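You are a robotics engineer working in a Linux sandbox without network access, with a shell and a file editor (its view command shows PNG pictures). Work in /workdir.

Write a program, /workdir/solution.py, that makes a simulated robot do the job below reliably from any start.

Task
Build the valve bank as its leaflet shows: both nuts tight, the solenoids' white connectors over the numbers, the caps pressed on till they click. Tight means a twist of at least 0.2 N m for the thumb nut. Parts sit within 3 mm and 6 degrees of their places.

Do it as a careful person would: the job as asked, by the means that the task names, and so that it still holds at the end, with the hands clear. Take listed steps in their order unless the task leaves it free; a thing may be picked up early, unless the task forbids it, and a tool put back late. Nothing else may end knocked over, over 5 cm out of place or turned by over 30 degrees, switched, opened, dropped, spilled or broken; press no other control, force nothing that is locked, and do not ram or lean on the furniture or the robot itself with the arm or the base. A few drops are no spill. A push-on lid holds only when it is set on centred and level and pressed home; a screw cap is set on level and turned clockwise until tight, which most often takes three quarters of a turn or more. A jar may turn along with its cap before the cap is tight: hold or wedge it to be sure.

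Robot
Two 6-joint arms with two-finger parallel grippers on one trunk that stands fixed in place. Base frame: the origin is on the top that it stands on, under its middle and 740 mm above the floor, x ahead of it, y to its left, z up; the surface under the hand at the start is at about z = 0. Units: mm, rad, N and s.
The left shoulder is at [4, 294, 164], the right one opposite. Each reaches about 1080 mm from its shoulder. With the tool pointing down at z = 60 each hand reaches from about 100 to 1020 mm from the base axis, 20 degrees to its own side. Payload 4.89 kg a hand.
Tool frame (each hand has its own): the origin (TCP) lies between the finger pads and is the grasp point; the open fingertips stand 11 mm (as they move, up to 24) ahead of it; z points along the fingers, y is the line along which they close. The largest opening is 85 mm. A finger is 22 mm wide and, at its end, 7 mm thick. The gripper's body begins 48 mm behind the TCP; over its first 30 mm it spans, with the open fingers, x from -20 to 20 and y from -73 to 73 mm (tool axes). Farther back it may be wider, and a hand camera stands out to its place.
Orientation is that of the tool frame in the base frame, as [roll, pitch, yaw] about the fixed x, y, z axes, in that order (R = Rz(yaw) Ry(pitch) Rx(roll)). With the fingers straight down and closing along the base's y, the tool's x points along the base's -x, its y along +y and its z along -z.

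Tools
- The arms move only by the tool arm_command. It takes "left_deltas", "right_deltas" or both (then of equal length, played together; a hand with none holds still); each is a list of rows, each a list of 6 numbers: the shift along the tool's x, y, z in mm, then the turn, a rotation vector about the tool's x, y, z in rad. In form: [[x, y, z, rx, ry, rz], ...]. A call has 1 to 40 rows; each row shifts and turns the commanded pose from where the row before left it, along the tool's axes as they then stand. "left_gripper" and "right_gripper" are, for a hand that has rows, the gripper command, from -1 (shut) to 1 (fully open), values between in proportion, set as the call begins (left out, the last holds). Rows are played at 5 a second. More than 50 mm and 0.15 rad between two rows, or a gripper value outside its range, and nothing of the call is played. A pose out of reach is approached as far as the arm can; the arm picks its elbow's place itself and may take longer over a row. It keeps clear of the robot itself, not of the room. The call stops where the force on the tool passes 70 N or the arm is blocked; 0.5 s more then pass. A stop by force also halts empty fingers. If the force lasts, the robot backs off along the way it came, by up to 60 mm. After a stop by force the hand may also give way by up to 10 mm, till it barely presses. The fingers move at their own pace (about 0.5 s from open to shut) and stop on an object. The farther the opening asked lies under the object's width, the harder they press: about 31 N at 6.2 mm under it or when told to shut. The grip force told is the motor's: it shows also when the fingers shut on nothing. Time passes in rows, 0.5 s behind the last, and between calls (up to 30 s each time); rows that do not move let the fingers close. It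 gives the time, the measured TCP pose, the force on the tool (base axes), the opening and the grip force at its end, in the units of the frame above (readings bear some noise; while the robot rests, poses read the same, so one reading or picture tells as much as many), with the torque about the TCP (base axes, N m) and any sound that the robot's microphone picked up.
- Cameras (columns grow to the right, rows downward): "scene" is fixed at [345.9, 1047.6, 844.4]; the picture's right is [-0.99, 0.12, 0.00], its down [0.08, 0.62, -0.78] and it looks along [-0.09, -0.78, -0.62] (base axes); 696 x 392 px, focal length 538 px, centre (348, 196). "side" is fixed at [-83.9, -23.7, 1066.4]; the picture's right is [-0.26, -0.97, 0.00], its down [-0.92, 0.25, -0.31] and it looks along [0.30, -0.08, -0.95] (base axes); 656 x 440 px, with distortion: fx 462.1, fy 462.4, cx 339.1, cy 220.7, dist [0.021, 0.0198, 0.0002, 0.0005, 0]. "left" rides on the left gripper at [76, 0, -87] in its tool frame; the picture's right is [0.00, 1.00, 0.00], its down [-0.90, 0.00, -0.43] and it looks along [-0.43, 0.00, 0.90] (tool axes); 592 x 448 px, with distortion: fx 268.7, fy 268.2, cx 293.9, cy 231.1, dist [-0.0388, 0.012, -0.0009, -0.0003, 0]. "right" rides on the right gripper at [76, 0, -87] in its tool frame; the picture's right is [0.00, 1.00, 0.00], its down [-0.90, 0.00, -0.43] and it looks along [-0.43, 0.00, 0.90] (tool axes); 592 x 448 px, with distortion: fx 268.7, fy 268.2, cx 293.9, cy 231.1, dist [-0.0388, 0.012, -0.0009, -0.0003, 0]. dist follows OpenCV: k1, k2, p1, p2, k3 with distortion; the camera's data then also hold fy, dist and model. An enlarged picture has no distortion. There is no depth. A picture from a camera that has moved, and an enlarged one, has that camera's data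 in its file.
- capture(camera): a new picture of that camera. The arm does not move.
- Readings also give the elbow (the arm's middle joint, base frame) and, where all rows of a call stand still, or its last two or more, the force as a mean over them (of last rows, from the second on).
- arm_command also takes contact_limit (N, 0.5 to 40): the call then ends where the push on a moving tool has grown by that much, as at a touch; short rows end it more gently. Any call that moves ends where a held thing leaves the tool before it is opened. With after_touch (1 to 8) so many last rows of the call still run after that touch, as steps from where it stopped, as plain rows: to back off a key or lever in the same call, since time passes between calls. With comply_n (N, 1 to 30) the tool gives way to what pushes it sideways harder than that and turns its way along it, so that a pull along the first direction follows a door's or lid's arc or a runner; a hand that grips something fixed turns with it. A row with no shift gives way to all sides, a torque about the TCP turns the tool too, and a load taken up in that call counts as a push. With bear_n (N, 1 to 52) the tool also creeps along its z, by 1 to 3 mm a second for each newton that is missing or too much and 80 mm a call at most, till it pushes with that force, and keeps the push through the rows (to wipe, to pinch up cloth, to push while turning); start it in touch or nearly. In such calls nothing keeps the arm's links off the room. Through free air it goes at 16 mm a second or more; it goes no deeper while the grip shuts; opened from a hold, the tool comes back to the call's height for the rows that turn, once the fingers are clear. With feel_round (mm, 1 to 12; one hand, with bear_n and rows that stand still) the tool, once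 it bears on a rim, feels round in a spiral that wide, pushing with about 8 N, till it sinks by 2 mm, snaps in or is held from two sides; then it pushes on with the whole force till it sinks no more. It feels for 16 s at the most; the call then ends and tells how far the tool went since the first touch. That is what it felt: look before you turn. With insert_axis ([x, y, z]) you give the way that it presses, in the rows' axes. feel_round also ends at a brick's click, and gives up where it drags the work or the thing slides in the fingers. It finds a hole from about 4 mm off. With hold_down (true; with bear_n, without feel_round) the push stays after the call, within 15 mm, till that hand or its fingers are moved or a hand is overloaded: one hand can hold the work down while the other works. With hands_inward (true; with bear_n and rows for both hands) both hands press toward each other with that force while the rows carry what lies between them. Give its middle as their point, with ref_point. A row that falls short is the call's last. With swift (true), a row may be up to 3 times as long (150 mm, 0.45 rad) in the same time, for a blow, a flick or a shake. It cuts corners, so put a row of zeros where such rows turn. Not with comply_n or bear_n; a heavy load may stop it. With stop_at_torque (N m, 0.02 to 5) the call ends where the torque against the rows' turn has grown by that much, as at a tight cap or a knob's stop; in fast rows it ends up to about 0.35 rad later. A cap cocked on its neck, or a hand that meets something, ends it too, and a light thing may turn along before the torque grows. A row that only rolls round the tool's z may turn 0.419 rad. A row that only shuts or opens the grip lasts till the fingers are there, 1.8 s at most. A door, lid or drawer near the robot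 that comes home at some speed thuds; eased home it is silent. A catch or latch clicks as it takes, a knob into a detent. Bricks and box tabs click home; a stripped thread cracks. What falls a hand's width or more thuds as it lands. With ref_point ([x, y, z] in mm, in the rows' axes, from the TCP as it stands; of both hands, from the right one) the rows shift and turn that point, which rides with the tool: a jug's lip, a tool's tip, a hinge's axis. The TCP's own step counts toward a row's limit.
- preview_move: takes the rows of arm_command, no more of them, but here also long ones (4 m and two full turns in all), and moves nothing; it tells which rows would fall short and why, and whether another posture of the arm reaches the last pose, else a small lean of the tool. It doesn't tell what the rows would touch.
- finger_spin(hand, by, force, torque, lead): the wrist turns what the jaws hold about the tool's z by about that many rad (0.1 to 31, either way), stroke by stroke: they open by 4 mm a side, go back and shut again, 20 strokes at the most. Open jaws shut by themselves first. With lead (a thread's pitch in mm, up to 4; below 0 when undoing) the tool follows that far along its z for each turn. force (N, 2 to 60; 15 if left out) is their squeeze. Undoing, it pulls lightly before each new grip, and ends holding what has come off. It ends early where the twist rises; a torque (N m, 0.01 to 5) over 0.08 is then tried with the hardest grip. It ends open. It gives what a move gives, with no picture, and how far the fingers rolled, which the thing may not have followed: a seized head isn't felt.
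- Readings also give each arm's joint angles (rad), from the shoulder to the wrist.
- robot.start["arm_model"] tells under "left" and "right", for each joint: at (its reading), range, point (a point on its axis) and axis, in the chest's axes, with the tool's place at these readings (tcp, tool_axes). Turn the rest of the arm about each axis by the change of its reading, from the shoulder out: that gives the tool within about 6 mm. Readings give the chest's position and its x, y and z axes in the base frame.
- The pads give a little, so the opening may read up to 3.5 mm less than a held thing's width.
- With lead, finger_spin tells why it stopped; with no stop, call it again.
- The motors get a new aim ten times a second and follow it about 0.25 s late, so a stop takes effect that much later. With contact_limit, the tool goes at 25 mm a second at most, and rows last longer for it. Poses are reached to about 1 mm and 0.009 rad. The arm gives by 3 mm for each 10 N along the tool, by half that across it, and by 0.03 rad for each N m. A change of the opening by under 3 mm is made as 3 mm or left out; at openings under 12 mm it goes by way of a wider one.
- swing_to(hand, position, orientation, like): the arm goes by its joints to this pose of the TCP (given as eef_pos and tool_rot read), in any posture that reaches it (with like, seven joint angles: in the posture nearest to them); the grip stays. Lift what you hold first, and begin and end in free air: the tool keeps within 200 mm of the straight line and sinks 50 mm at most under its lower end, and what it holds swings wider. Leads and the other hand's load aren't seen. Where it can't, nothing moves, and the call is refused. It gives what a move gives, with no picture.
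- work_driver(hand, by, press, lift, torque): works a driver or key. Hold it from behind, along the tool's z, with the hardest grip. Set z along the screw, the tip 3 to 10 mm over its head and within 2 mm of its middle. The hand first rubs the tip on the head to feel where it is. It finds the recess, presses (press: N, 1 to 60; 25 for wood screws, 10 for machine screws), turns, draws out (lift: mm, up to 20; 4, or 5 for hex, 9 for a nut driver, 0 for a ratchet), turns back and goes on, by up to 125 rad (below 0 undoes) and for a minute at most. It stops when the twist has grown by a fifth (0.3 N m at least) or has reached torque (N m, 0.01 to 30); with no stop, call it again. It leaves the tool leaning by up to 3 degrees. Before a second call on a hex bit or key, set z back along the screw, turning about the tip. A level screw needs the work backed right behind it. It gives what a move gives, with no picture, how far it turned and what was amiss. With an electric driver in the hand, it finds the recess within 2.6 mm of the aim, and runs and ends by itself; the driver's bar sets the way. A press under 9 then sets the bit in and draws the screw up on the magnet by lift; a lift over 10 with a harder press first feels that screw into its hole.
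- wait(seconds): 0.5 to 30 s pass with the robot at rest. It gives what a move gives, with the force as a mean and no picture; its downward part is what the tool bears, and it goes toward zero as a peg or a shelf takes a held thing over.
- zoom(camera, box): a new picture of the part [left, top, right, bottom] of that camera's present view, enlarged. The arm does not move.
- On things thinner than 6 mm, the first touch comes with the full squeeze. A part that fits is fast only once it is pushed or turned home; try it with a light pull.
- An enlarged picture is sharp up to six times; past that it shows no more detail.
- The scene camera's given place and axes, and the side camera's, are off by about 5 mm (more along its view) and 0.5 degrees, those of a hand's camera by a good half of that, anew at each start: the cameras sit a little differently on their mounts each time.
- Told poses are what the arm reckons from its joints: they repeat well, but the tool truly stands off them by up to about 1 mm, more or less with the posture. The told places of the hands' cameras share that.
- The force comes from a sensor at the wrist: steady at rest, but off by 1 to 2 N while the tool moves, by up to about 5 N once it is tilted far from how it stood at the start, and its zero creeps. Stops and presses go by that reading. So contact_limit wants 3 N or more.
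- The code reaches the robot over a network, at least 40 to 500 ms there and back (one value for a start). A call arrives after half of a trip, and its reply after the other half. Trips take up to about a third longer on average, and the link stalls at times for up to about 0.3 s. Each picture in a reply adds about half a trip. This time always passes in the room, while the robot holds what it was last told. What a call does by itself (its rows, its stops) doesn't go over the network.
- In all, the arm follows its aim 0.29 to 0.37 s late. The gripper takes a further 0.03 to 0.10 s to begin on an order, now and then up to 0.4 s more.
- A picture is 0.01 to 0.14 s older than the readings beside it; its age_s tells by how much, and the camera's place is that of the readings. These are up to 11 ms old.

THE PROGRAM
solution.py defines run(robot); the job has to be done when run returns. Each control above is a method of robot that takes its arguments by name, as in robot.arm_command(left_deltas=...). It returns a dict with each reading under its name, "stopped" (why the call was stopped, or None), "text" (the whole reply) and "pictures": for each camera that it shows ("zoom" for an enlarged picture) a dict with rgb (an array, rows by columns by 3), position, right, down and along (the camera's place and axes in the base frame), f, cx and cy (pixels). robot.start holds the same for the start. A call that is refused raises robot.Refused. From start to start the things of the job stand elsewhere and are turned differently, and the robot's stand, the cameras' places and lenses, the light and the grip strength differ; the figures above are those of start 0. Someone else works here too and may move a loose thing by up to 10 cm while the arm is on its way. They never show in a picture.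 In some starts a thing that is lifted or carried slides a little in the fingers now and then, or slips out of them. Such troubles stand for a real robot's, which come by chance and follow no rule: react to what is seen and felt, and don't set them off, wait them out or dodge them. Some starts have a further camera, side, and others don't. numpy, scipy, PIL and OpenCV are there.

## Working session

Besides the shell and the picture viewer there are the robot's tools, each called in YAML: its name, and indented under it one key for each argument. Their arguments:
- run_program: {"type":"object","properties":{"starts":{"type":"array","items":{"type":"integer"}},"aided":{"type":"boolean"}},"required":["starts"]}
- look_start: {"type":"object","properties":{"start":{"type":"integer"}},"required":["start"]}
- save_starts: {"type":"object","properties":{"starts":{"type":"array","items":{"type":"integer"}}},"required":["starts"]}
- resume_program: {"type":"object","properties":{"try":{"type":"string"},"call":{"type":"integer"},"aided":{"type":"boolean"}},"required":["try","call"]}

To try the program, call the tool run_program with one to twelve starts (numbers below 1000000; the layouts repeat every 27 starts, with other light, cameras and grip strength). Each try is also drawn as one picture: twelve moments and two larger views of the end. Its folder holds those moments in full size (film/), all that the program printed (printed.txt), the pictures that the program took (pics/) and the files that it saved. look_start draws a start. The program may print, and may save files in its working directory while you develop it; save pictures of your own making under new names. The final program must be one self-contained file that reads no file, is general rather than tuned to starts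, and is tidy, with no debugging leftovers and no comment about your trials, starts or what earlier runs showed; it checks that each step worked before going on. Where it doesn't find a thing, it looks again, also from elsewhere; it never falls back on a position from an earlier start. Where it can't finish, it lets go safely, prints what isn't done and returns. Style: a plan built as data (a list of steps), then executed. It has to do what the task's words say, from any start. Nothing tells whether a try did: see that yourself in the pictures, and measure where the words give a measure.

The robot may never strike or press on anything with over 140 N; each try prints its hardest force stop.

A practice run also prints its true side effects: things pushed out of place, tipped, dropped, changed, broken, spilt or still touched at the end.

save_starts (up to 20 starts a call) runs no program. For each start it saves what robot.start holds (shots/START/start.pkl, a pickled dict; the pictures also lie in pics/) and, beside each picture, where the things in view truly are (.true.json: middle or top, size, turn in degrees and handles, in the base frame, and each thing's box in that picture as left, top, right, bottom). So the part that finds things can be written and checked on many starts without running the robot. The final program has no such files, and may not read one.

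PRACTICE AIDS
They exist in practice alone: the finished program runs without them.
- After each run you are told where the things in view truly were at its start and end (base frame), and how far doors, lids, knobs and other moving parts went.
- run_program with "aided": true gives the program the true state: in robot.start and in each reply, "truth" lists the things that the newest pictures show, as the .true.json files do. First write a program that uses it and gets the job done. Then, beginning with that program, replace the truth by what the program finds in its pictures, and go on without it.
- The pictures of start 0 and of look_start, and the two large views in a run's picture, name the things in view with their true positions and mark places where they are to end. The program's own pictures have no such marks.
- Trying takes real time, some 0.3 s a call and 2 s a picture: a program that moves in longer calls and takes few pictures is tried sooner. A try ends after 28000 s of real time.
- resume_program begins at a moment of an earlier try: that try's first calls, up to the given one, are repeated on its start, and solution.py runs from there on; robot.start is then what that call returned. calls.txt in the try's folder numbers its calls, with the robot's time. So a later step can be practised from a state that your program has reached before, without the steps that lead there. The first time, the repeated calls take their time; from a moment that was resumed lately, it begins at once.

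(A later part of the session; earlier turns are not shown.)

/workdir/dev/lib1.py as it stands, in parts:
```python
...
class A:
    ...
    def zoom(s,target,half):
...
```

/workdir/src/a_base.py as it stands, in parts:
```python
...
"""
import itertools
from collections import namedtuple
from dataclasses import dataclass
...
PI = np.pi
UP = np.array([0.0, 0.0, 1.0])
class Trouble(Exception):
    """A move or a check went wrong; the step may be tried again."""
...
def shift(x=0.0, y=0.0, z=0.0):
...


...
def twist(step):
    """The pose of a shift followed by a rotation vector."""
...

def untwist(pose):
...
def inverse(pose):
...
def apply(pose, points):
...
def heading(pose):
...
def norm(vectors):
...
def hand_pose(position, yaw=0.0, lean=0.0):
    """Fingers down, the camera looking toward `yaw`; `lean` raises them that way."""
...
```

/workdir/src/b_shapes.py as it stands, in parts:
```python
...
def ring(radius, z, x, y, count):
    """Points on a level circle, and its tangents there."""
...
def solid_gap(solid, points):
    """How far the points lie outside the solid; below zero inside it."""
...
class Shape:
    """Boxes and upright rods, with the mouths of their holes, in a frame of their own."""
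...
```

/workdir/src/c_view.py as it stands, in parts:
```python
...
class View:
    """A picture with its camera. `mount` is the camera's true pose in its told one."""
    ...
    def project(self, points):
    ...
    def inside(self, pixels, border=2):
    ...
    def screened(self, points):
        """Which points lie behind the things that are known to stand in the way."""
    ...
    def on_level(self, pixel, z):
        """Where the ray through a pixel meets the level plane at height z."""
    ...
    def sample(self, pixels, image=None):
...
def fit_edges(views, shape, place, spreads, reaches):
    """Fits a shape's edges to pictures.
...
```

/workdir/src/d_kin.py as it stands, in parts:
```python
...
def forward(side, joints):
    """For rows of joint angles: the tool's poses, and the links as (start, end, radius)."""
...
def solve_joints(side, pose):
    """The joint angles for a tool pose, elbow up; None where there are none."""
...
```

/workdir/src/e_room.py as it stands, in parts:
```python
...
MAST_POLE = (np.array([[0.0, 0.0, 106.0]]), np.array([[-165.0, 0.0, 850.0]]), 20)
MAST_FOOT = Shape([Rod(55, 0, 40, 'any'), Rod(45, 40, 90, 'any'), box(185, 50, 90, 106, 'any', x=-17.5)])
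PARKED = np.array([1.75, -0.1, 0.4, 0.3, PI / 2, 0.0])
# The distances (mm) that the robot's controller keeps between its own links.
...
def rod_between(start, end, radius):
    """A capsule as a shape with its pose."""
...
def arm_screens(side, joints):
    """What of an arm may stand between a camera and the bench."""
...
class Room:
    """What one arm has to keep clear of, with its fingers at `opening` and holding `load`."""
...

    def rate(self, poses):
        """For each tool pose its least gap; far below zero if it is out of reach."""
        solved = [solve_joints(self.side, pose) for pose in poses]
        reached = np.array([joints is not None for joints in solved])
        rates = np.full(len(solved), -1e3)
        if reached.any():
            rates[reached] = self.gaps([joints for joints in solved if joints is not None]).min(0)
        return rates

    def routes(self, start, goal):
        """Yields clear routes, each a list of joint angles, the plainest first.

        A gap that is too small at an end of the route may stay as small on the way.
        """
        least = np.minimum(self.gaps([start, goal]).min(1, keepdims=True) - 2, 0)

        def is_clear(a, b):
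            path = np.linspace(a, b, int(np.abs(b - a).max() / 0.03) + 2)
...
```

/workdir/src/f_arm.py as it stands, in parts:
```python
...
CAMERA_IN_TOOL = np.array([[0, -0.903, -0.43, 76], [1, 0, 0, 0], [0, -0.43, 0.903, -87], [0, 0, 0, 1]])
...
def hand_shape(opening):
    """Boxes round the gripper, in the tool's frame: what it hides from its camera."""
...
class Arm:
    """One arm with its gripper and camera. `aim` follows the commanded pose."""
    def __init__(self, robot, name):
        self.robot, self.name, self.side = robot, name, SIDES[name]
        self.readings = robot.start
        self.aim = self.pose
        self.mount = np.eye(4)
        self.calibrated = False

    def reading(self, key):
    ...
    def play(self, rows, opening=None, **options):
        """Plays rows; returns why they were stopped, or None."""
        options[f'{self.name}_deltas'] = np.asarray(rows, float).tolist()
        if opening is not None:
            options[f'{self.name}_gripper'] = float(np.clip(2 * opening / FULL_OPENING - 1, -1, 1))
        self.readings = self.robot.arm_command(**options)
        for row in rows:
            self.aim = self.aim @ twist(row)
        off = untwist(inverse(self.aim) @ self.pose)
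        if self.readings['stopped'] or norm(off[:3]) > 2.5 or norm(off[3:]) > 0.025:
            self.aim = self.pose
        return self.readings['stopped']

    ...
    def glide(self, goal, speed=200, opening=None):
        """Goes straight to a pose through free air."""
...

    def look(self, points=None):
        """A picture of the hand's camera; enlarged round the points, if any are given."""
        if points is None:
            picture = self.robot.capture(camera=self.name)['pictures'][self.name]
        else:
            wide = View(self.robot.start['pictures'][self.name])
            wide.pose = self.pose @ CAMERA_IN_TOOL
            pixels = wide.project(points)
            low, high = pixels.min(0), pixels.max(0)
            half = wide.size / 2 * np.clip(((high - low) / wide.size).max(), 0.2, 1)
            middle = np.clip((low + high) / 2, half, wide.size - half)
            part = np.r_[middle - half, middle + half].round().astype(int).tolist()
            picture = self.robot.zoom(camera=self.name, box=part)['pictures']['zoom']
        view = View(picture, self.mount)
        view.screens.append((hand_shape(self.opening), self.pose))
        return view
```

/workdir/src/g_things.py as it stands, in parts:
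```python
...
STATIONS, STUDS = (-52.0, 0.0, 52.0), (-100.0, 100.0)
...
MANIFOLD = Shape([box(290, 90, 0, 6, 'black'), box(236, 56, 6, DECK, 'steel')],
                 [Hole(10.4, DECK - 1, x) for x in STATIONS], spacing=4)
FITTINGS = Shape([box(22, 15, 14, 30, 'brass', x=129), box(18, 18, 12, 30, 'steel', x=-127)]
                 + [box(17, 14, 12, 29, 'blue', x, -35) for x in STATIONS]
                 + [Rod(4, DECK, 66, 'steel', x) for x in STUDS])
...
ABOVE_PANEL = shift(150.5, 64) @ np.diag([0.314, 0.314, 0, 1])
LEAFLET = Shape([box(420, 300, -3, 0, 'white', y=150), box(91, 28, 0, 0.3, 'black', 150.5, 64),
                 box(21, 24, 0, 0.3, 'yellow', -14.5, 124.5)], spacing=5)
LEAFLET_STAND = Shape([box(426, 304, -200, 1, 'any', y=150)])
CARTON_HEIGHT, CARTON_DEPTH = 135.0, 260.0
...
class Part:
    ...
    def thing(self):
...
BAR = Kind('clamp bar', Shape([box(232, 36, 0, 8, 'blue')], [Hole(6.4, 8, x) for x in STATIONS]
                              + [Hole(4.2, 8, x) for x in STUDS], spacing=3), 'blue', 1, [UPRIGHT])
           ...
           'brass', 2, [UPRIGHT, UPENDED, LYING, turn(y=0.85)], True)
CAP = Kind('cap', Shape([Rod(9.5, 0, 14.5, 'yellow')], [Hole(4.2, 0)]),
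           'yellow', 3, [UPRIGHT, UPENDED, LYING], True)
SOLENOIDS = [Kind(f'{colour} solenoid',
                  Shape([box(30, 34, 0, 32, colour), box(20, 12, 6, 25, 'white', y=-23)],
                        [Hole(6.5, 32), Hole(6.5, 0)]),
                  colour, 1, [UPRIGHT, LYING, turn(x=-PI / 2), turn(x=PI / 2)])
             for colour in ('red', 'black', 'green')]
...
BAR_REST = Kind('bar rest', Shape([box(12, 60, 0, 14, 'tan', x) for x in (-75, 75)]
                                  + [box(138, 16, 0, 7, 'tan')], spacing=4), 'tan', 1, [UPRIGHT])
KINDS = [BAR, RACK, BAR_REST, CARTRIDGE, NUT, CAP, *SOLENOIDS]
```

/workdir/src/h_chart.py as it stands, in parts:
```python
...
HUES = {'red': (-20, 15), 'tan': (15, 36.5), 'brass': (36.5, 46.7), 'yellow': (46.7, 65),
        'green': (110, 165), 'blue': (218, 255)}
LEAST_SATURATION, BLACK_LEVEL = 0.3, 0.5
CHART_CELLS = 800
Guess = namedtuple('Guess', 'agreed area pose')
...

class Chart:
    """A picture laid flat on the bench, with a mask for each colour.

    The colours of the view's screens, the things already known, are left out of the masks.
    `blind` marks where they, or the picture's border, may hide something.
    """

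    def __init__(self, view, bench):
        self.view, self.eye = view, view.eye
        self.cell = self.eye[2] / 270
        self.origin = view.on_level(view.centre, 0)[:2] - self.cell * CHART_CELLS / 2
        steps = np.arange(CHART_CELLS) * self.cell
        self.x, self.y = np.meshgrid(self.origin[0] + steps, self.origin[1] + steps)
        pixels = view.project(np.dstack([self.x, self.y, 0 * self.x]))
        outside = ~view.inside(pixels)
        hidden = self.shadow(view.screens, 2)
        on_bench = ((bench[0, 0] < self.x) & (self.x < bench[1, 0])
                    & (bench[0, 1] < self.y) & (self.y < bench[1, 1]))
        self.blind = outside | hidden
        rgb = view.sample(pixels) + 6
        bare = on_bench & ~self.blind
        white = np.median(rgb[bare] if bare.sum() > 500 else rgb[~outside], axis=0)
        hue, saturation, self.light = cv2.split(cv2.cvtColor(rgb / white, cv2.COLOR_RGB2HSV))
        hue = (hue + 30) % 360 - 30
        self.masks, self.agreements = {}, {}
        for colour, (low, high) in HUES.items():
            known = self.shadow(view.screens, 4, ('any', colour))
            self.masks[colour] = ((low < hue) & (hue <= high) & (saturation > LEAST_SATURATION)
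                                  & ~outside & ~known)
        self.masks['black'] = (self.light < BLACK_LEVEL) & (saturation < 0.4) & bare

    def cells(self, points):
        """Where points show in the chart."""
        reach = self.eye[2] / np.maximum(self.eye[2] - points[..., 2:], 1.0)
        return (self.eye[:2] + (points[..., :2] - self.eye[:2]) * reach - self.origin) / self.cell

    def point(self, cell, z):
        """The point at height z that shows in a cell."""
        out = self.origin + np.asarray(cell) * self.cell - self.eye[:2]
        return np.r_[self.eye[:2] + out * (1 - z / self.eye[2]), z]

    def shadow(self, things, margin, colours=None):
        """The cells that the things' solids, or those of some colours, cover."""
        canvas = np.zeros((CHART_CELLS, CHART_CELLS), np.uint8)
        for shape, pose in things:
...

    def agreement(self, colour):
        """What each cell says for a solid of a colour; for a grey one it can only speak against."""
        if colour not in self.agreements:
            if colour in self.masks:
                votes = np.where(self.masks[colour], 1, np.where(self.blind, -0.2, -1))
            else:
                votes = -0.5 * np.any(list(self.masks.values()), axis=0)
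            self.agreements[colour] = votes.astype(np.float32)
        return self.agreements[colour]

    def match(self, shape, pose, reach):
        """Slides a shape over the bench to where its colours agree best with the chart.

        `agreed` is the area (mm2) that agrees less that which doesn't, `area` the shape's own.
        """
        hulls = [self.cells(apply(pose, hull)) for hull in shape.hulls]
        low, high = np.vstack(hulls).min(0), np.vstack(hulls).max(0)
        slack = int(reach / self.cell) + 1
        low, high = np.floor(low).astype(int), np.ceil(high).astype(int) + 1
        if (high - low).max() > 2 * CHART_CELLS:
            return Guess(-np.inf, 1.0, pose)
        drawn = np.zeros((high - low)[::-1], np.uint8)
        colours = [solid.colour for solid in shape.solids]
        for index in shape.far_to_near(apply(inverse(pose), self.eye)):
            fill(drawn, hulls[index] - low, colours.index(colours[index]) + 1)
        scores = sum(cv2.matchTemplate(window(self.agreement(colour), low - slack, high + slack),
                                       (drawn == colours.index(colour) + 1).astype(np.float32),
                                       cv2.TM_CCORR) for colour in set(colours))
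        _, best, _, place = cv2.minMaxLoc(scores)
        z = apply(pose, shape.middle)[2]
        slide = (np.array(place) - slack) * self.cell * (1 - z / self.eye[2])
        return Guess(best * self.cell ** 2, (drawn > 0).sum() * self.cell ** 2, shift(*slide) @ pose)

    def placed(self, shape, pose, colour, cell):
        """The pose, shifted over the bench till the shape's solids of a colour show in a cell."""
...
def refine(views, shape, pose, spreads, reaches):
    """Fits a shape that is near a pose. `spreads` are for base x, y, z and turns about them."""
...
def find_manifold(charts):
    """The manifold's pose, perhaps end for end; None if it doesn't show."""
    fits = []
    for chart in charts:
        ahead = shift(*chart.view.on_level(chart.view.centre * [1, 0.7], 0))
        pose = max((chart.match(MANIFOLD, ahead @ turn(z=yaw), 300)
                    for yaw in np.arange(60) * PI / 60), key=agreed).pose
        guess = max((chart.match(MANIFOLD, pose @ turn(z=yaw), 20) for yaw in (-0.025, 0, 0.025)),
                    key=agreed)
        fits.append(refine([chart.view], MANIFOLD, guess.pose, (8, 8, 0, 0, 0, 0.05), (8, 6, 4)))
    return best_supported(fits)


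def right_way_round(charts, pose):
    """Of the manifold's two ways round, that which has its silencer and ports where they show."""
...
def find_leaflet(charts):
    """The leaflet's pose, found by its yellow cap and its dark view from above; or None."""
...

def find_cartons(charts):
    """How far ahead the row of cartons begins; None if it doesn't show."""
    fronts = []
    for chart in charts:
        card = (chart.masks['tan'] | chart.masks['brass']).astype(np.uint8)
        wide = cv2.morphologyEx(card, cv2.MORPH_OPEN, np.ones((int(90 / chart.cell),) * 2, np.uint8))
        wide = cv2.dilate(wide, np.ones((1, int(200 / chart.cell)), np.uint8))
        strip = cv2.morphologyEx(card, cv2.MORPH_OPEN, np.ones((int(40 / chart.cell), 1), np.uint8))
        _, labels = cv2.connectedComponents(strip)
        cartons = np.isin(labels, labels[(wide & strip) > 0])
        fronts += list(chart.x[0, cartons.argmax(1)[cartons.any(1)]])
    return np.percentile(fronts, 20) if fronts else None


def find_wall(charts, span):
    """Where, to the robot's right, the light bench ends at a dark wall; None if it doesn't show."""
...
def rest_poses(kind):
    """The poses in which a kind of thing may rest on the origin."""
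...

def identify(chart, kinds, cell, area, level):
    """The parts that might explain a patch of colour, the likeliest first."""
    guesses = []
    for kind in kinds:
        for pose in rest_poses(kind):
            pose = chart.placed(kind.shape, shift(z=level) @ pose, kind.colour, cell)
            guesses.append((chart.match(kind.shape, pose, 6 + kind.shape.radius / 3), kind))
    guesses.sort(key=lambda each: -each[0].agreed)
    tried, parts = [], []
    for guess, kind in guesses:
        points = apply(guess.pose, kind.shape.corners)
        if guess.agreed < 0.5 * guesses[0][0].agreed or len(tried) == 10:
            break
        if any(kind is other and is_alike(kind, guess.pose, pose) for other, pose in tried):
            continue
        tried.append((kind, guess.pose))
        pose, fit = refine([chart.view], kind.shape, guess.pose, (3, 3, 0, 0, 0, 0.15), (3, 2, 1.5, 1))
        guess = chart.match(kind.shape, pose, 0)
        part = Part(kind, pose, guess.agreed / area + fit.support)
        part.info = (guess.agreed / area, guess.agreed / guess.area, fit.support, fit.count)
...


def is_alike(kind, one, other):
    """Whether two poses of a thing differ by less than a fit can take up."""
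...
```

View /workdir/tmp/spread.png

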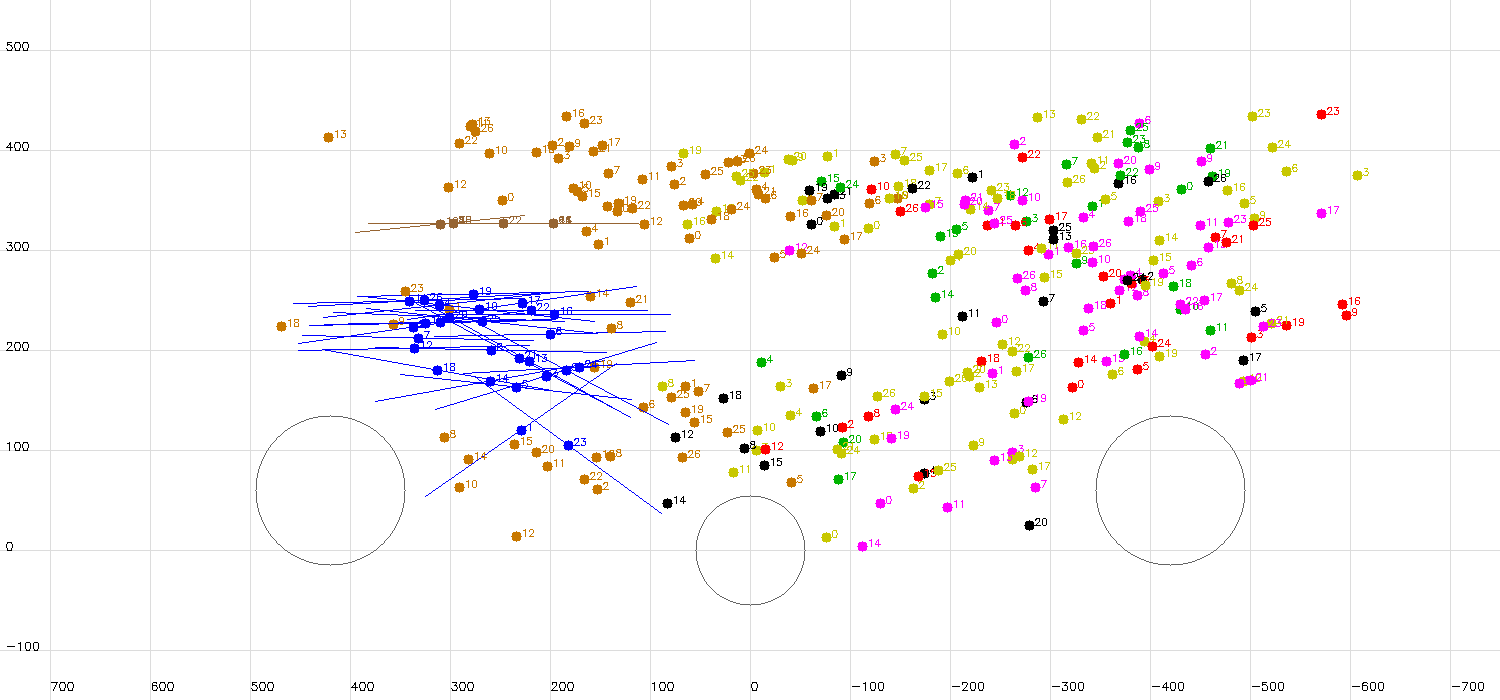

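```bash
cd /workdir && python3 - <<'E'
import re
def sub(f,a,b,n=1):
    s=open(f).read(); assert s.count(a)>=1,(f,a); open(f,'w').write(s.replace(a,b) if n==0 else s.replace(a,b,n))
sub('src/a_base.py','import itertools\n','import copy\nimport itertools\n')
sub('src/e_room.py','PARKED = np.array([1.75, -0.1, 0.4, 0.3, PI / 2, 0.0])','PARKED = np.array([1.5, 0.0, 0.38, 0.38, PI / 2, 0.0])')
s=open('src/e_room.py').read()
a=s.index('    def rate(self, poses):'); b=s.index('    def routes(self')
s=s[:a]+'''    def crowding(self, poses):
        """For each tool pose how near it comes to things; infinite if too near or out of reach."""
        solved = [solve_joints(self.side, pose) for pose in poses]
        reached = np.array([joints is not None for joints in solved], bool)
        costs = np.full(len(solved), np.inf)
        if reached.any():
            gaps = self.gaps([joints for joints in solved if joints is not None])
            costs[reached] = np.where(gaps < 0, np.inf, np.exp(-np.abs(gaps) / 8)).sum(0)
        return costs

'''+s[b:]
open('src/e_room.py','w').write(s)
s=open('src/f_arm.py').read()
s=s.replace('''        self.calibrated = False
''','''        self.heard = []
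        self.camera = self.look()
''')
s=s.replace('''        self.readings = self.robot.arm_command(**options)
''','''        self.readings = self.robot.arm_command(**options)
        self.heard.append(str(self.readings.get('heard')))
''')
a=s.index('    def look(self, points=None):')
s=s[:a]+'''    def own_screens(self, pose, opening):
        joints = solve_joints(self.side, pose)
        return [(hand_shape(opening), pose)] + ([] if joints is None else arm_screens(self.side, joints)[:5])

    def view_from(self, pose):
        """The camera as it would stand with the open hand at a pose."""
        view = copy.copy(self.camera)
        view.pose = pose @ CAMERA_IN_TOOL @ self.mount
        view.screens = self.own_screens(pose, FULL_OPENING)
        return view

    def look(self, points=None):
        """A picture of the hand's camera; enlarged round the points, if any are given."""
        if points is None:
            picture = self.robot.capture(camera=self.name)['pictures'][self.name]
        else:
            pixels, size = self.view_from(self.pose).project(points), self.camera.size
            low, high = pixels.min(0), pixels.max(0)
            half = size / 2 * np.clip(((high - low) / size).max(), 1 / 6, 1)
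            middle = np.clip((low + high) / 2, half, size - half)
            part = np.r_[middle - half, middle + half].round().astype(int).tolist()
            picture = self.robot.zoom(camera=self.name, box=part)['pictures']['zoom']
        view = View(picture, self.mount)
        view.screens = self.own_screens(self.pose, self.opening)
        return view
'''
open('src/f_arm.py','w').write(s)

s=open('src/h_chart.py').read()
a=s.index('class Chart:'); b=s.index('    def cells(self, points):')
s=s[:a]+'''class Chart:
    """A picture laid flat on the bench, with a mask for each colour.

    The colours of the view's screens, the things already known, are left out of the masks.
    `blind` marks where they, or the picture's border, may hide something.
    """

    def __init__(self, view, bench, white=None):
        self.view, self.eye = view, view.eye
        middle = view.on_level(view.size / 2, 0)
        self.cell = 0.9 * norm(middle - self.eye) / view.focal[0]
        self.origin = middle[:2] - self.cell * CHART_CELLS / 2
        steps = np.arange(CHART_CELLS) * self.cell
        self.x, self.y = np.meshgrid(self.origin[0] + steps, self.origin[1] + steps)
        pixels = view.project(np.dstack([self.x, self.y, 0 * self.x]))
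        outside = ~view.inside(pixels)
        self.blind = outside | self.shadow(view.screens, 2)
        bare = (~self.blind & (bench[0, 0] < self.x) & (self.x < bench[1, 0])
                & (bench[0, 1] < self.y) & (self.y < bench[1, 1]))
        rgb = view.sample(pixels) + 6
        if white is None:
            white = np.median(rgb[bare] if bare.sum() > 500 else rgb[~outside], axis=0)
        self.white = white
        hue, saturation, self.light = cv2.split(cv2.cvtColor(rgb / white, cv2.COLOR_RGB2HSV))
        hue = (hue + 30) % 360 - 30
        self.masks = {colour: (low < hue) & (hue <= high) & (saturation > LEAST_SATURATION) & ~outside
                      for colour, (low, high) in HUES.items()}
        self.masks['black'] = (self.light < BLACK_LEVEL) & (saturation < 0.4) & bare
        self.erase(view.screens)

    def erase(self, things):
        """Takes the things' colours out of the masks."""
        self.agreements = {}
        for colour, mask in self.masks.items():
            mask &= ~self.shadow(things, 4, None if colour == 'black' else ('any', colour))

'''+s[b:]
s=s.replace("ahead = shift(*chart.view.on_level(chart.view.centre * [1, 0.7], 0))","ahead = shift(*chart.view.on_level(chart.view.size * [0.5, 0.35], 0))")
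s=s.replace("""`area` the shape's own.""","""`area` its coloured area.""")
s=s.replace("""        return Guess(best * self.cell ** 2, (drawn > 0).sum() * self.cell ** 2, shift(*slide) @ pose)
""","""        coloured = np.isin(drawn, [k + 1 for k, colour in enumerate(colours) if colour in self.masks])
        return Guess(best * self.cell ** 2, (coloured.sum() + 1) * self.cell ** 2, shift(*slide) @ pose)

    def shows(self, shape, pose):
        \"\"\"Near 1 where the shape's colours are there, near -1 where they are seen to be missing.\"\"\"
        guess = self.match(shape, pose, 3)
        return guess.agreed / guess.area
""")
s=s.replace("return Guess(-np.inf, 1.0, pose)","return Guess(0.0, 1.0, pose)")
open('src/h_chart.py','w').write(s)
sub('src/g_things.py',"Shape([Rod(9.5, 0, 14.5, 'yellow')]","Shape([Rod(9.5, 0, 15, 'yellow')]")
E
cat > src/i_bench.py <<'E'


# ---------------------------------------------------------------- the bench

START_HEIGHT, SURVEY_HEIGHT, CRUISE_HEIGHT = 340.0, 430.0, 100.0
REAR, LEFT_END = -330.0, 700.0
MAST = [(MAST_FOOT, np.eye(4)), rod_between(MAST_POLE[0][0], MAST_POLE[1][0], 25)]


class Bench:
    """What is known of the bench. Of the two arms `arm` works, while `idle` stands parked."""

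    def __init__(self, robot):
        self.arm, self.idle = (Arm(robot, name) for name in SIDES)
        self.top = np.array([[-45.0, -520.0], [400.0, LEFT_END]])
        self.bounds = np.array([[REAR, -515.0], [700.0, LEFT_END]])
        self.manifold = self.leaflet = None
        self.floor = START_HEIGHT - 40
        self.furniture, self.loose, self.fitted = [], [], []

    def things(self, but=None):
        """All that stands on the bench, as shapes with their poses."""
        fixed = [] if self.manifold is None else [(MANIFOLD, self.manifold), (FITTINGS, self.manifold)]
        return (self.furniture + [thing for thing in fixed if thing[0] is not but]
                + [part.thing for part in self.fitted + self.loose if part is not but])

    def screens(self, but=None):
        return MAST + arm_screens(self.idle.side, self.idle.joints) + self.things(but)

    def room(self, arm, opening, **options):
        other = self.idle.joints if arm is self.arm else PARKED
        return Room(arm.side, other, self.things(), self.bounds, opening, **options)

    def travel(self, goal, opening=None, load=None):
        """Takes the working hand to a pose, high over the loose things."""
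        width = max(self.arm.opening, opening or 0)
        room = self.room(self.arm, width, load=load, floor=self.floor, finger_margin=10, body_margin=15)
        self.arm.travel(goal, room, opening)

    def swap(self):
        """Parks the working arm, so that the other one can work."""
        self.travel(forward(self.arm.side, PARKED)[0][0])
        self.arm, self.idle = self.idle, self.arm

    def look(self, points=None, but=None):
        view = self.arm.look(points)
        view.screens += self.screens(but)
        return view

    def views_from(self, poses, but=None):
        """Yields a picture from each of the poses that the hand can get to."""
        for pose in poses:
            if np.isfinite(self.room(self.arm, FULL_OPENING).crowding([pose])[0]):
                self.travel(pose, FULL_OPENING)
                yield self.look(but=but)

    def raise_hands(self):
        for arm in (self.arm, self.idle):
            if arm.pose[2, 3] < START_HEIGHT:
                arm.glide(shift(z=START_HEIGHT - arm.pose[2, 3]) @ arm.aim)
        self.arm, self.idle = self.idle, self.arm
        self.swap()

    def find_fixtures(self):
        """Finds the manifold, the leaflet, the cartons and the wall."""
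        poses = [hand_pose((x, y, SURVEY_HEIGHT), yaw) for x, yaw in ((215, 0), (290, -0.4), (150, 0.3))
                 for y in (230, -20, -270)]
        charts = []
        for view in self.views_from(poses):
            charts.append(Chart(view, self.top))
            if len(charts) >= 3:
                found = find_manifold(charts), find_leaflet(charts), find_cartons(charts)
                if all(each is not None for each in found):
                    break
        else:
            raise Trouble('the manifold, the leaflet or the cartons are nowhere to be seen')
        self.manifold, self.leaflet, front = found
        cartons = Shape([box(CARTON_DEPTH, 2400, 0, CARTON_HEIGHT, 'any', x=CARTON_DEPTH / 2)])
        self.furniture = [(LEAFLET_STAND, self.leaflet), (cartons, shift(x=front - 3))]
        self.top[1, 0], self.bounds[1, 0], self.floor = front, front + CARTON_DEPTH, CRUISE_HEIGHT
        views = [chart.view for chart in charts]
        close = self.calibrate(views)
        for view in views + close:
            view.pose = view.told @ self.arm.mount
            view.screens = [thing for thing in view.screens if thing[0] is not FITTINGS]
        self.manifold = right_way_round([Chart(view, self.top) for view in close], self.manifold)
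        wall = find_wall([Chart(view, self.top) for view in views], (200, front - 20))
        if wall is not None:
            self.top[0, 1] = self.bounds[0, 1] = wall

    def calibrate(self, earlier=()):
        """Finds how the camera sits on the hand from views of the manifold; returns the new ones."""
        x, y = self.manifold[:2, 3]
        poses = [hand_pose((x + 20, y, z), yaw * self.arm.side)
                 for yaw, z in ((0, 330), (-1.9, 215), (-0.6, 185), (0.7, 215))]
        views = list(self.views_from(poses, but=MANIFOLD))

        def manifold(values):
            return self.manifold @ twist([values[0], values[1], 0, 0, 0, values[2]])

        fit = fit_edges([*earlier, *views], MANIFOLD,
                        lambda values, view: inverse(view.told @ twist(values[3:])) @ manifold(values),
                        [10, 10, 0.1, 3, 3, 3, 0.01, 0.01, 0.01], [8, 6, 4, 3, 2, 1.5, 1, 0.7, 0.7])
        if len(views) < 3 or fit.support < 0.6:
            raise Trouble(f'the {self.arm.name} camera does not show the manifold well')
        self.manifold, self.arm.mount = manifold(fit.values), twist(fit.values[3:])
        return views

    def read_leaflet(self):
        """The solenoids in the order of the stations, as the leaflet's view from above has them."""
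        panel = apply(self.leaflet @ ABOVE_PANEL, [[x, y, 0] for x in (-190, 190) for y in (-90, 90)])
        x, y, _ = panel.mean(0)
        poses = [hand_pose((x - back, y + aside, z), -aside / 300, 0.15)
                 for back, z in ((150, 300), (110, 380)) for aside in (60, 160, -60)]
        for view in self.views_from(poses):
            white = Chart(view, self.top).white
            view.screens = self.arm.own_screens(self.arm.pose, FULL_OPENING)
            sheet, _ = refine([view], LEAFLET, self.leaflet, (8, 8, 0, 0, 0, 0.03), (10, 6, 4, 2))
            order = solenoid_order(self.arm.look(panel), sheet, white)
            if order:
                return order
        raise Trouble('the leaflet cannot be read')

    def levels_under(self, chart, cell, kind):
        """The heights of the surfaces on which a thing that shows in a cell may stand."""
        levels = {0.0, 14.0} if kind is BAR else {0.0}
        for shape, pose in self.things() if kind.shape.radius < 60 else []:
            for solid in shape.solids:
                if isinstance(solid, Box) and solid.colour in ('black', 'steel', 'tan', 'blue'):
                    level = pose[2, 3] + solid.high[2]
                    foot = apply(inverse(pose), chart.point(cell, level + 12) - 12 * UP)
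                    if solid_gap(solid, foot) < 4:
                        levels.add(level)
        return sorted(levels)

    def examine(self, chart, cell, colour, but=None):
        """Enlarges what shows at a cell of a chart; the part that it is, or None."""
        kinds = [kind for kind in KINDS if kind.colour == colour]
        reach = max(kind.shape.radius for kind in kinds) + 25
        point = chart.point(cell, 12)
        close = Chart(self.look(ring(reach, 12, *point[:2], 8)[0], but), self.top, chart.white)
        blobs = close.blobs(colour, 5, 80)
        if not blobs:
            return None
        cell = min((cell for cell, _ in blobs), key=lambda cell: norm(cell - close.cells(point)))
        return identify(close, cell, [(kind, level) for kind in kinds
                                      for level in self.levels_under(close, cell, kind)])

    def observe(self):
        """Brings the list of loose things up to date with what the camera sees; returns the chart."""
        known, self.loose = self.loose, []
        chart = Chart(self.look(), self.top)
        self.loose = [part for part in known if chart.shows(*part.thing) > -0.5]
        chart.erase([part.thing for part in self.loose])
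        for colour in dict.fromkeys(kind.colour for kind in KINDS):
            for cell, _ in chart.blobs(colour, 6, 120)[:6]:
                point = chart.point(cell, 12)[:2]
                if (self.top[0] - 40 < point).all() and (point < self.top[1]).all() and chart.has(colour, cell):
                    part = self.examine(chart, cell, colour)
                    if part:
                        chart.erase([each.thing for each in self.note(part)])
        return chart

    def note(self, part):
        """Lists a part, in place of what was taken to be there; returns what it has listed."""
        parts = [part]
        if part.kind is BAR and part.pose[2, 3] > 7:
            parts.append(Part(BAR_REST, shift(z=-part.pose[2, 3]) @ part.pose))
        for new in parts:
            self.loose = [old for old in self.loose if old.kind.colour != new.kind.colour
                          or norm(old.middle[:2] - new.middle[:2]) > 18] + [new]
        return parts

    def lacks(self, kind):
        return sum(part.kind is kind for part in self.loose + self.fitted) < kind.count

    def search(self, kinds, near=None):
        """Looks the bench over, with one hand and then the other, till all these parts are listed."""
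        xs, ys = (np.arange(low + 15, high, 30) for low, high in self.top.T)
        spots = np.array([[x, y, 15] for x in xs for y in ys if abs(y - self.manifold[1, 3]) < 600])
        unseen = np.ones(len(spots)) if near is None else 1 / (1 + (norm(spots - near) / 150) ** 2)
        for turn_number in range(2):
            if turn_number:
                self.swap()
            lookouts = self.lookouts(spots)
            for _ in range(min(6, len(lookouts))):
                pose, seen = lookouts.pop(np.argmax([unseen @ seen for _, seen in lookouts]))
                self.travel(pose, FULL_OPENING)
                self.observe()
                if not any(map(self.lacks, kinds)):
                    return
                unseen[seen] *= 0.03

    def lookouts(self, spots):
        """Poses high over the bench, each with the spots that show well from it."""
        poses = [hand_pose((x, self.manifold[1, 3] + y, SURVEY_HEIGHT), yaw) for x in (130, 230, 330)
                 for y in range(-420, 421, 140) for yaw in (0, PI / 2, PI, -PI / 2)]
        costs = self.room(self.arm, FULL_OPENING, body_margin=25).crowding(poses)
        lookouts, screens = [], self.screens()
        for pose in itertools.compress(poses, costs < 0.3):
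            view = self.arm.view_from(pose)
            view.screens += screens
            steep = norm(spots[:, :2] - view.eye[:2]) < 0.8 * view.eye[2]
            lookouts.append((pose, steep & view.inside(view.project(spots), 25) & ~view.screened(spots)))
        return lookouts
E
python3 - <<'E'
s=open('/workdir/src/h_chart.py').read()
s=s.replace('''    def agreement(self, colour):''','''    def has(self, colour, cell):
        """Whether the colour's mask still has something round a cell."""
        column, row = np.round(cell).astype(int)
        reach = int(8 / self.cell)
        return self.masks[colour][max(row - reach, 0):row + reach, max(column - reach, 0):column + reach].any()

    def agreement(self, colour):''')
a=s.index('def identify(chart'); b=s.index('def is_alike')
s=s[:a]+'''def identify(chart, cell, options):
    """The part that best explains a patch of colour, of the (kind, level) options; or None."""
    guesses = []
    for kind, level in options:
        for pose in rest_poses(kind):
            pose = chart.placed(kind.shape, shift(z=level) @ pose, kind.colour, cell)
            guesses.append((chart.match(kind.shape, pose, 6 + kind.shape.radius / 3), kind))
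    guesses.sort(key=lambda each: -each[0].agreed)
    guess, kind = guesses[0]
    pose, fit = refine([chart.view], kind.shape, guess.pose, (3, 3, 0, 0, 0, 0.15), (3, 2, 1.5, 1))
    return Part(kind, pose, 1) if guess.agreed > 0.5 * guess.area else None


'''+s[b:]
s=s.replace('''def find_cartons(charts):''','''def solenoid_order(view, sheet, white):
    """The solenoids that a picture of the leaflet shows at the stations; None if it is unclear."""
    square = np.dstack([*np.meshgrid(np.arange(-18.0, 19), np.arange(-15.0, 16)), np.zeros((31, 37))])
    order = []
    for x in STATIONS:
        rgb = view.sample(view.project(apply(sheet @ ABOVE_PANEL @ shift(x), square))) + 6
        hue, saturation, _ = cv2.split(cv2.cvtColor(rgb / white, cv2.COLOR_RGB2HSV))
        hue = (hue + 30) % 360 - 30
        shares = {colour: np.mean((HUES[colour][0] < hue) & (hue <= HUES[colour][1])
                                  & (saturation > LEAST_SATURATION)) for colour in ('red', 'green')}
        colour = max(shares, key=shares.get) if max(shares.values()) > 0.15 else 'black'
        order += [kind for kind in SOLENOIDS if kind.colour == colour]
    return order if len(set(order)) == len(SOLENOIDS) else None


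def find_cartons(charts):''')
open('/workdir/src/h_chart.py','w').write(s)
E
cat > dev/hooks.py <<'E'

# ======== DEV HOOKS (never in the final program)
import pickle, time
np.set_printoptions(suppress=True, precision=2, linewidth=200)
LOG = open('log.txt', 'a', buffering=1)
TRUTH, COUNT, T0 = {}, itertools.count(), time.time()
def log(*a): print(f'{time.time()-T0:5.0f}', *a, file=LOG)
class Spy:
    def __init__(s, robot):
        s.r, s.start, s.Refused, s.n, s.pics = robot, robot.start, robot.Refused, 0, 0
    def __getattr__(s, name):
        def call(**k):
            out = getattr(s.r, name)(**k); s.n += 1; TRUTH['n'] = s.n
            if 'truth' in out and name in ('capture', 'zoom'):
                t = out['truth']; TRUTH['last'] = t['things'] if isinstance(t, dict) else t
            if out.get('stopped') or out.get('heard'): log(f'  [{s.n}]', (out.get('stopped') or '')[:150], out.get('heard') or '')
            return out
        return call
def dump_view(v):
    return dict(png=cv2.imencode('.png', v.rgb)[1], told=v.told, pose=v.pose, focal=v.focal, centre=v.centre, lens=v.lens,
                screens=[([(type(x).__name__, tuple(x)) for x in sh.solids], p) for sh, p in v.screens])
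_identify = identify
def identify(chart, cell, options):
    part = _identify(chart, cell, options); k = next(COUNT)
    pickle.dump(dict(view=dump_view(chart.view), white=chart.white, top=TRUTH['bench'].top, cell=cell, options=[(x.name, l) for x, l in options], truth=TRUTH.get('last')), open(f'id{k:03d}.pkl', 'wb'))
    log('id', k, options[0][0].colour, chart.point(cell, 12)[:2].round(), '->', part and (part.kind.name, part.middle.round(1), round(float(np.degrees(np.arccos(part.pose[2, 2].clip(-1, 1))))), round(float(np.degrees(heading(part.pose)))), round(float(part.merit), 2)))
    return part
_init = Bench.__init__
def init(self, robot): TRUTH['bench'] = self; _init(self, robot)
Bench.__init__ = init
E
cat > tmp/r1.py <<'E'
def run(robot):
    b = Bench(Spy(robot))
    b.raise_hands(); b.find_fixtures(); log(b.manifold[:2,3], heading(b.manifold), b.top, untwist(b.arm.mount))
    b.swap(); b.calibrate(); log(b.manifold[:2,3], heading(b.manifold), untwist(b.arm.mount))
    print([k.colour for k in b.read_leaflet()]); log('read')
    b.search([k for k in KINDS if k.colour != 'tan'])
    print(len(b.loose), b.arm.readings['t'], round(time.time()-T0))
E
cat > tmp/q2.py <<'E'
exec(open('/workdir/dev/sv.py').read())
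for side in (1,-1):
    P,L=forward(side,PARKED); print(P[0][:3,3]); 
    R=Room(side,PARKED,[],np.array([[-330,-515],[700,700.]]),85); g=R.gaps([PARKED]); print(np.sort(g.ravel())[:6])
    for a,b,r in L: print('  ',a[0],b[0],r)
E
python3 tmp/q2.py; cat src/*.py dev/hooks.py tmp/r1.py > solution.py
```

```text
[-56.31 165.74 711.04]
[ 97.   109.16 120.27 126.57 128.17 148.53]
   [ 60. 420.   0.] [ 60. 420. 183.] 60
   [ 22.1  417.31 164.  ] [-97.6  408.82 164.  ] 60
   [-77.65 410.24 164.  ] [-77.65 410.24 564.  ] 50
   [ 33.07 418.09 589.  ] [-86.63 409.6  589.  ] 55
   [ 53.02 419.5  589.  ] [ 63.3  274.47 953.04] 38
   [ 83.25 275.88 953.04] [-63.38 265.48 953.04] 40
   [-64.09 275.46 953.04] [-55.6  155.76 953.04] 40
   [-56.31 165.74 973.04] [-56.31 165.74 848.04] 40
[ -56.31 -165.74  711.04]
[ 22.69  97.   109.16 120.27 126.57 128.17]
   [  60. -420.    0.] [  60. -420.  183.] 60
   [  22.1  -417.31  164.  ] [ -97.6  -408.82  164.  ] 60
   [ -77.65 -410.24  164.  ] [ -77.65 -410.24  564.  ] 50
   [  33.07 -418.09  589.  ] [ -86.63 -409.6   589.  ] 55
   [  53.02 -419.5   589.  ] [  63.3  -274.47  953.04] 38
   [  83.25 -275.88  953.04] [ -63.38 -265.48  953.04] 40
   [ -64.09 -275.46  953.04] [ -55.6  -155.76  953.04] 40
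   [ -56.31 -165.74  973.04] [ -56.31 -165.74  848.04] 40
```

run_program:
  starts: [12,2,24,15]
  aided: true

```text
start 12: the program ran to its end; ended at 77 s after 61 calls; force stops 0; side effects: none; picture: runs/020_start12/film.png
truly, at the start (base frame, mm): valve cartridge middle [326.0, 106.0, 39.0], turned 9.0 degrees; valve cartridge middle [363.0, 302.0, 39.0], turned -50.0 degrees; valve cartridge middle [14.0, 234.0, 39.0], turned -98.0 degrees; clamp bar middle [202.0, 336.0, 18.0], turned -89.0 degrees; red solenoid middle [101.0, -15.0, 16.0], turned 90.0 degrees; black solenoid middle [113.0, 75.0, 16.0], turned -75.0 degrees; green solenoid middle [355.0, -260.0, 16.0], turned -141.0 degrees; thumb nut middle [300.0, -39.0, 9.0], turned -74.0 degrees; thumb nut middle [260.0, -369.0, 9.0], turned 64.0 degrees; solenoid cap middle [94.0, -269.0, 8.0], turned 104.0 degrees; solenoid cap middle [131.0, -313.0, 8.0], turned 128.0 degrees; solenoid cap middle [206.0, -252.0, 8.0], turned 162.0 degrees; valve bank leaflet middle [485.0, 43.0, 133.0], turned -91.0 degrees; stock carton middle [549.0, -270.0, 50.0], turned -90.0 degrees; stock carton middle [549.0, 364.0, 45.0], turned -91.0 degrees; cartridge rack middle [326.0, 310.0, 10.0], turned -84.0 degrees
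truly, at the end (base frame, mm): valve cartridge middle [326.0, 106.0, 39.0], turned 9.0 degrees; valve cartridge middle [363.0, 302.0, 39.0], turned -50.0 degrees; valve cartridge middle [14.0, 234.0, 39.0], turned -98.0 degrees; clamp bar middle [202.0, 336.0, 18.0], turned -89.0 degrees; red solenoid middle [101.0, -15.0, 16.0], turned 90.0 degrees; black solenoid middle [113.0, 75.0, 16.0], turned -75.0 degrees; green solenoid middle [355.0, -260.0, 16.0], turned -141.0 degrees; thumb nut middle [300.0, -39.0, 9.0], turned -74.0 degrees; thumb nut middle [260.0, -369.0, 9.0], turned 64.0 degrees; solenoid cap middle [94.0, -269.0, 8.0], turned 104.0 degrees; solenoid cap middle [131.0, -313.0, 8.0], turned 128.0 degrees; solenoid cap middle [206.0, -252.0, 8.0], turned 162.0 degrees; valve bank leaflet middle [485.0, 43.0, 133.0], turned -91.0 degrees
['red', 'black', 'green']
14 67.0 98

start 2: the program ran to its end; ended at 68 s after 61 calls; force stops 0; side effects: none; picture: runs/020_start2/film.png
truly, at the start (base frame, mm): valve cartridge middle [61.0, 153.0, 39.0], turned -86.0 degrees; valve cartridge middle [405.0, 198.0, 39.0], turned 59.0 degrees; valve cartridge middle [366.0, 76.0, 11.0], turned 134.0 degrees; clamp bar middle [223.0, 337.0, 18.0], turned -82.0 degrees; red solenoid middle [123.0, -92.0, 16.0], turned -27.0 degrees; black solenoid middle [271.0, -392.0, 16.0], turned -27.0 degrees; green solenoid middle [277.0, -182.0, 16.0], turned -135.0 degrees; thumb nut middle [196.0, -455.0, 9.0], turned -158.0 degrees; thumb nut middle [406.0, -264.0, 9.0], turned 28.0 degrees; solenoid cap middle [174.0, -219.0, 8.0], turned 15.0 degrees; solenoid cap middle [382.0, -344.0, 8.0], turned -146.0 degrees; solenoid cap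 middle [62.0, -163.0, 8.0], turned 153.0 degrees; stock carton middle [599.0, 314.0, 45.0], turned -91.0 degrees; valve bank leaflet middle [569.0, -5.0, 133.0], turned -91.0 degrees; stock carton middle [599.0, -320.0, 50.0], turned -90.0 degrees; cartridge rack middle [327.0, 297.0, 10.0], turned -90.0 degrees
truly, at the end (base frame, mm): valve cartridge middle [61.0, 153.0, 39.0], turned -86.0 degrees; valve cartridge middle [405.0, 198.0, 39.0], turned 59.0 degrees; valve cartridge middle [366.0, 76.0, 11.0], turned 134.0 degrees; clamp bar middle [223.0, 337.0, 18.0], turned -82.0 degrees; red solenoid middle [123.0, -92.0, 16.0], turned -27.0 degrees; black solenoid middle [271.0, -392.0, 16.0], turned -27.0 degrees; green solenoid middle [277.0, -182.0, 16.0], turned -135.0 degrees; thumb nut middle [196.0, -455.0, 9.0], turned -158.0 degrees; thumb nut middle [406.0, -264.0, 9.0], turned 28.0 degrees; solenoid cap middle [174.0, -219.0, 8.0], turned 15.0 degrees; solenoid cap middle [382.0, -344.0, 8.0], turned -146.0 degrees; solenoid cap middle [62.0, -163.0, 8.0], turned 153.0 degrees
['red', 'black', 'green']
14 60.4 90

start 24: the program ran to its end; ended at 92 s after 66 calls; force stops 0; side effects: none; picture: runs/020_start24/film.png
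truly, at the start (base frame, mm): valve cartridge middle [341.0, 19.0, 39.0], turned -142.0 degrees; valve cartridge middle [297.0, -51.0, 45.0], turned -38.0 degrees; valve cartridge middle [397.0, 1.0, 39.0], turned 155.0 degrees; clamp bar middle [183.0, 171.0, 18.0], turned -87.0 degrees; red solenoid middle [204.0, -402.0, 16.0], turned -20.0 degrees; black solenoid middle [270.0, -377.0, 16.0], turned -48.0 degrees; green solenoid middle [363.0, -90.0, 16.0], turned 124.0 degrees; thumb nut middle [167.0, -489.0, 9.0], turned -91.0 degrees; thumb nut middle [141.0, -145.0, 9.0], turned -77.0 degrees; solenoid cap middle [403.0, -522.0, 8.0], turned -179.0 degrees; solenoid cap middle [97.0, -91.0, 8.0], turned -175.0 degrees; solenoid cap middle [260.0, -489.0, 8.0], turned -103.0 degrees; stock carton middle [599.0, 214.0, 45.0], turned -91.0 degrees; valve bank leaflet middle [528.0, -103.0, 133.0], turned -90.0 degrees; stock carton middle [599.0, 394.0, 60.0], turned -90.0 degrees; cartridge rack middle [327.0, 197.0, 10.0], turned -90.0 degrees
truly, at the end (base frame, mm): valve cartridge middle [341.0, 19.0, 39.0], turned -142.0 degrees; valve cartridge middle [297.0, -51.0, 45.0], turned -38.0 degrees; valve cartridge middle [397.0, 1.0, 39.0], turned 155.0 degrees; clamp bar middle [183.0, 171.0, 18.0], turned -87.0 degrees; red solenoid middle [204.0, -402.0, 16.0], turned -20.0 degrees; black solenoid middle [270.0, -377.0, 16.0], turned -48.0 degrees; green solenoid middle [363.0, -90.0, 16.0], turned 124.0 degrees; thumb nut middle [167.0, -489.0, 9.0], turned -91.0 degrees; thumb nut middle [141.0, -145.0, 9.0], turned -77.0 degrees; solenoid cap middle [403.0, -522.0, 8.0], turned -179.0 degrees; solenoid cap middle [97.0, -91.0, 8.0], turned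 -175.0 degrees; solenoid cap middle [260.0, -489.0, 8.0], turned -103.0 degrees
['red', 'black', 'green']
14 88.9 110

start 15: the program ran to its end; ended at 60 s after 60 calls; force stops 0; side effects: none; picture: runs/020_start15/film.png
truly, at the start (base frame, mm): valve cartridge middle [106.0, 236.0, 39.0], turned 78.0 degrees; valve cartridge middle [354.0, 168.0, 39.0], turned 100.0 degrees; valve cartridge middle [128.0, 56.0, 39.0], turned -20.0 degrees; clamp bar middle [227.0, 325.0, 18.0], turned -89.0 degrees; red solenoid middle [74.0, -168.0, 16.0], turned -75.0 degrees; black solenoid middle [85.0, -14.0, 16.0], turned -2.0 degrees; green solenoid middle [369.0, -71.0, 16.0], turned 178.0 degrees; thumb nut middle [189.0, -356.0, 9.0], turned -36.0 degrees; thumb nut middle [343.0, -175.0, 9.0], turned -81.0 degrees; solenoid cap middle [290.0, -403.0, 8.0], turned -87.0 degrees; solenoid cap middle [154.0, -174.0, 8.0], turned -9.0 degrees; solenoid cap middle [273.0, -294.0, 8.0], turned -151.0 degrees; valve bank leaflet middle [523.0, -3.0, 133.0], turned -92.0 degrees; stock carton middle [599.0, -320.0, 50.0], turned -90.0 degrees; stock carton middle [599.0, 314.0, 45.0], turned -91.0 degrees; stock carton middle [599.0, 494.0, 60.0], turned -90.0 degrees
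truly, at the end (base frame, mm): valve cartridge middle [106.0, 236.0, 39.0], turned 78.0 degrees; valve cartridge middle [354.0, 168.0, 39.0], turned 100.0 degrees; valve cartridge middle [128.0, 56.0, 39.0], turned -20.0 degrees; clamp bar middle [227.0, 325.0, 18.0], turned -89.0 degrees; red solenoid middle [74.0, -168.0, 16.0], turned -75.0 degrees; black solenoid middle [85.0, -14.0, 16.0], turned -2.0 degrees; green solenoid middle [369.0, -71.0, 16.0], turned 178.0 degrees; thumb nut middle [189.0, -356.0, 9.0], turned -36.0 degrees; thumb nut middle [343.0, -175.0, 9.0], turned -81.0 degrees; solenoid cap middle [290.0, -403.0, 8.0], turned -87.0 degrees; solenoid cap middle [154.0, -174.0, 8.0], turned -9.0 degrees; solenoid cap middle [273.0, -294.0, 8.0], turned -151.0 degrees; valve bank leaflet middle [523.0, -3.0, 133.0], turned -92.0 degrees
['red', 'black', 'green']
14 54.2 83
```

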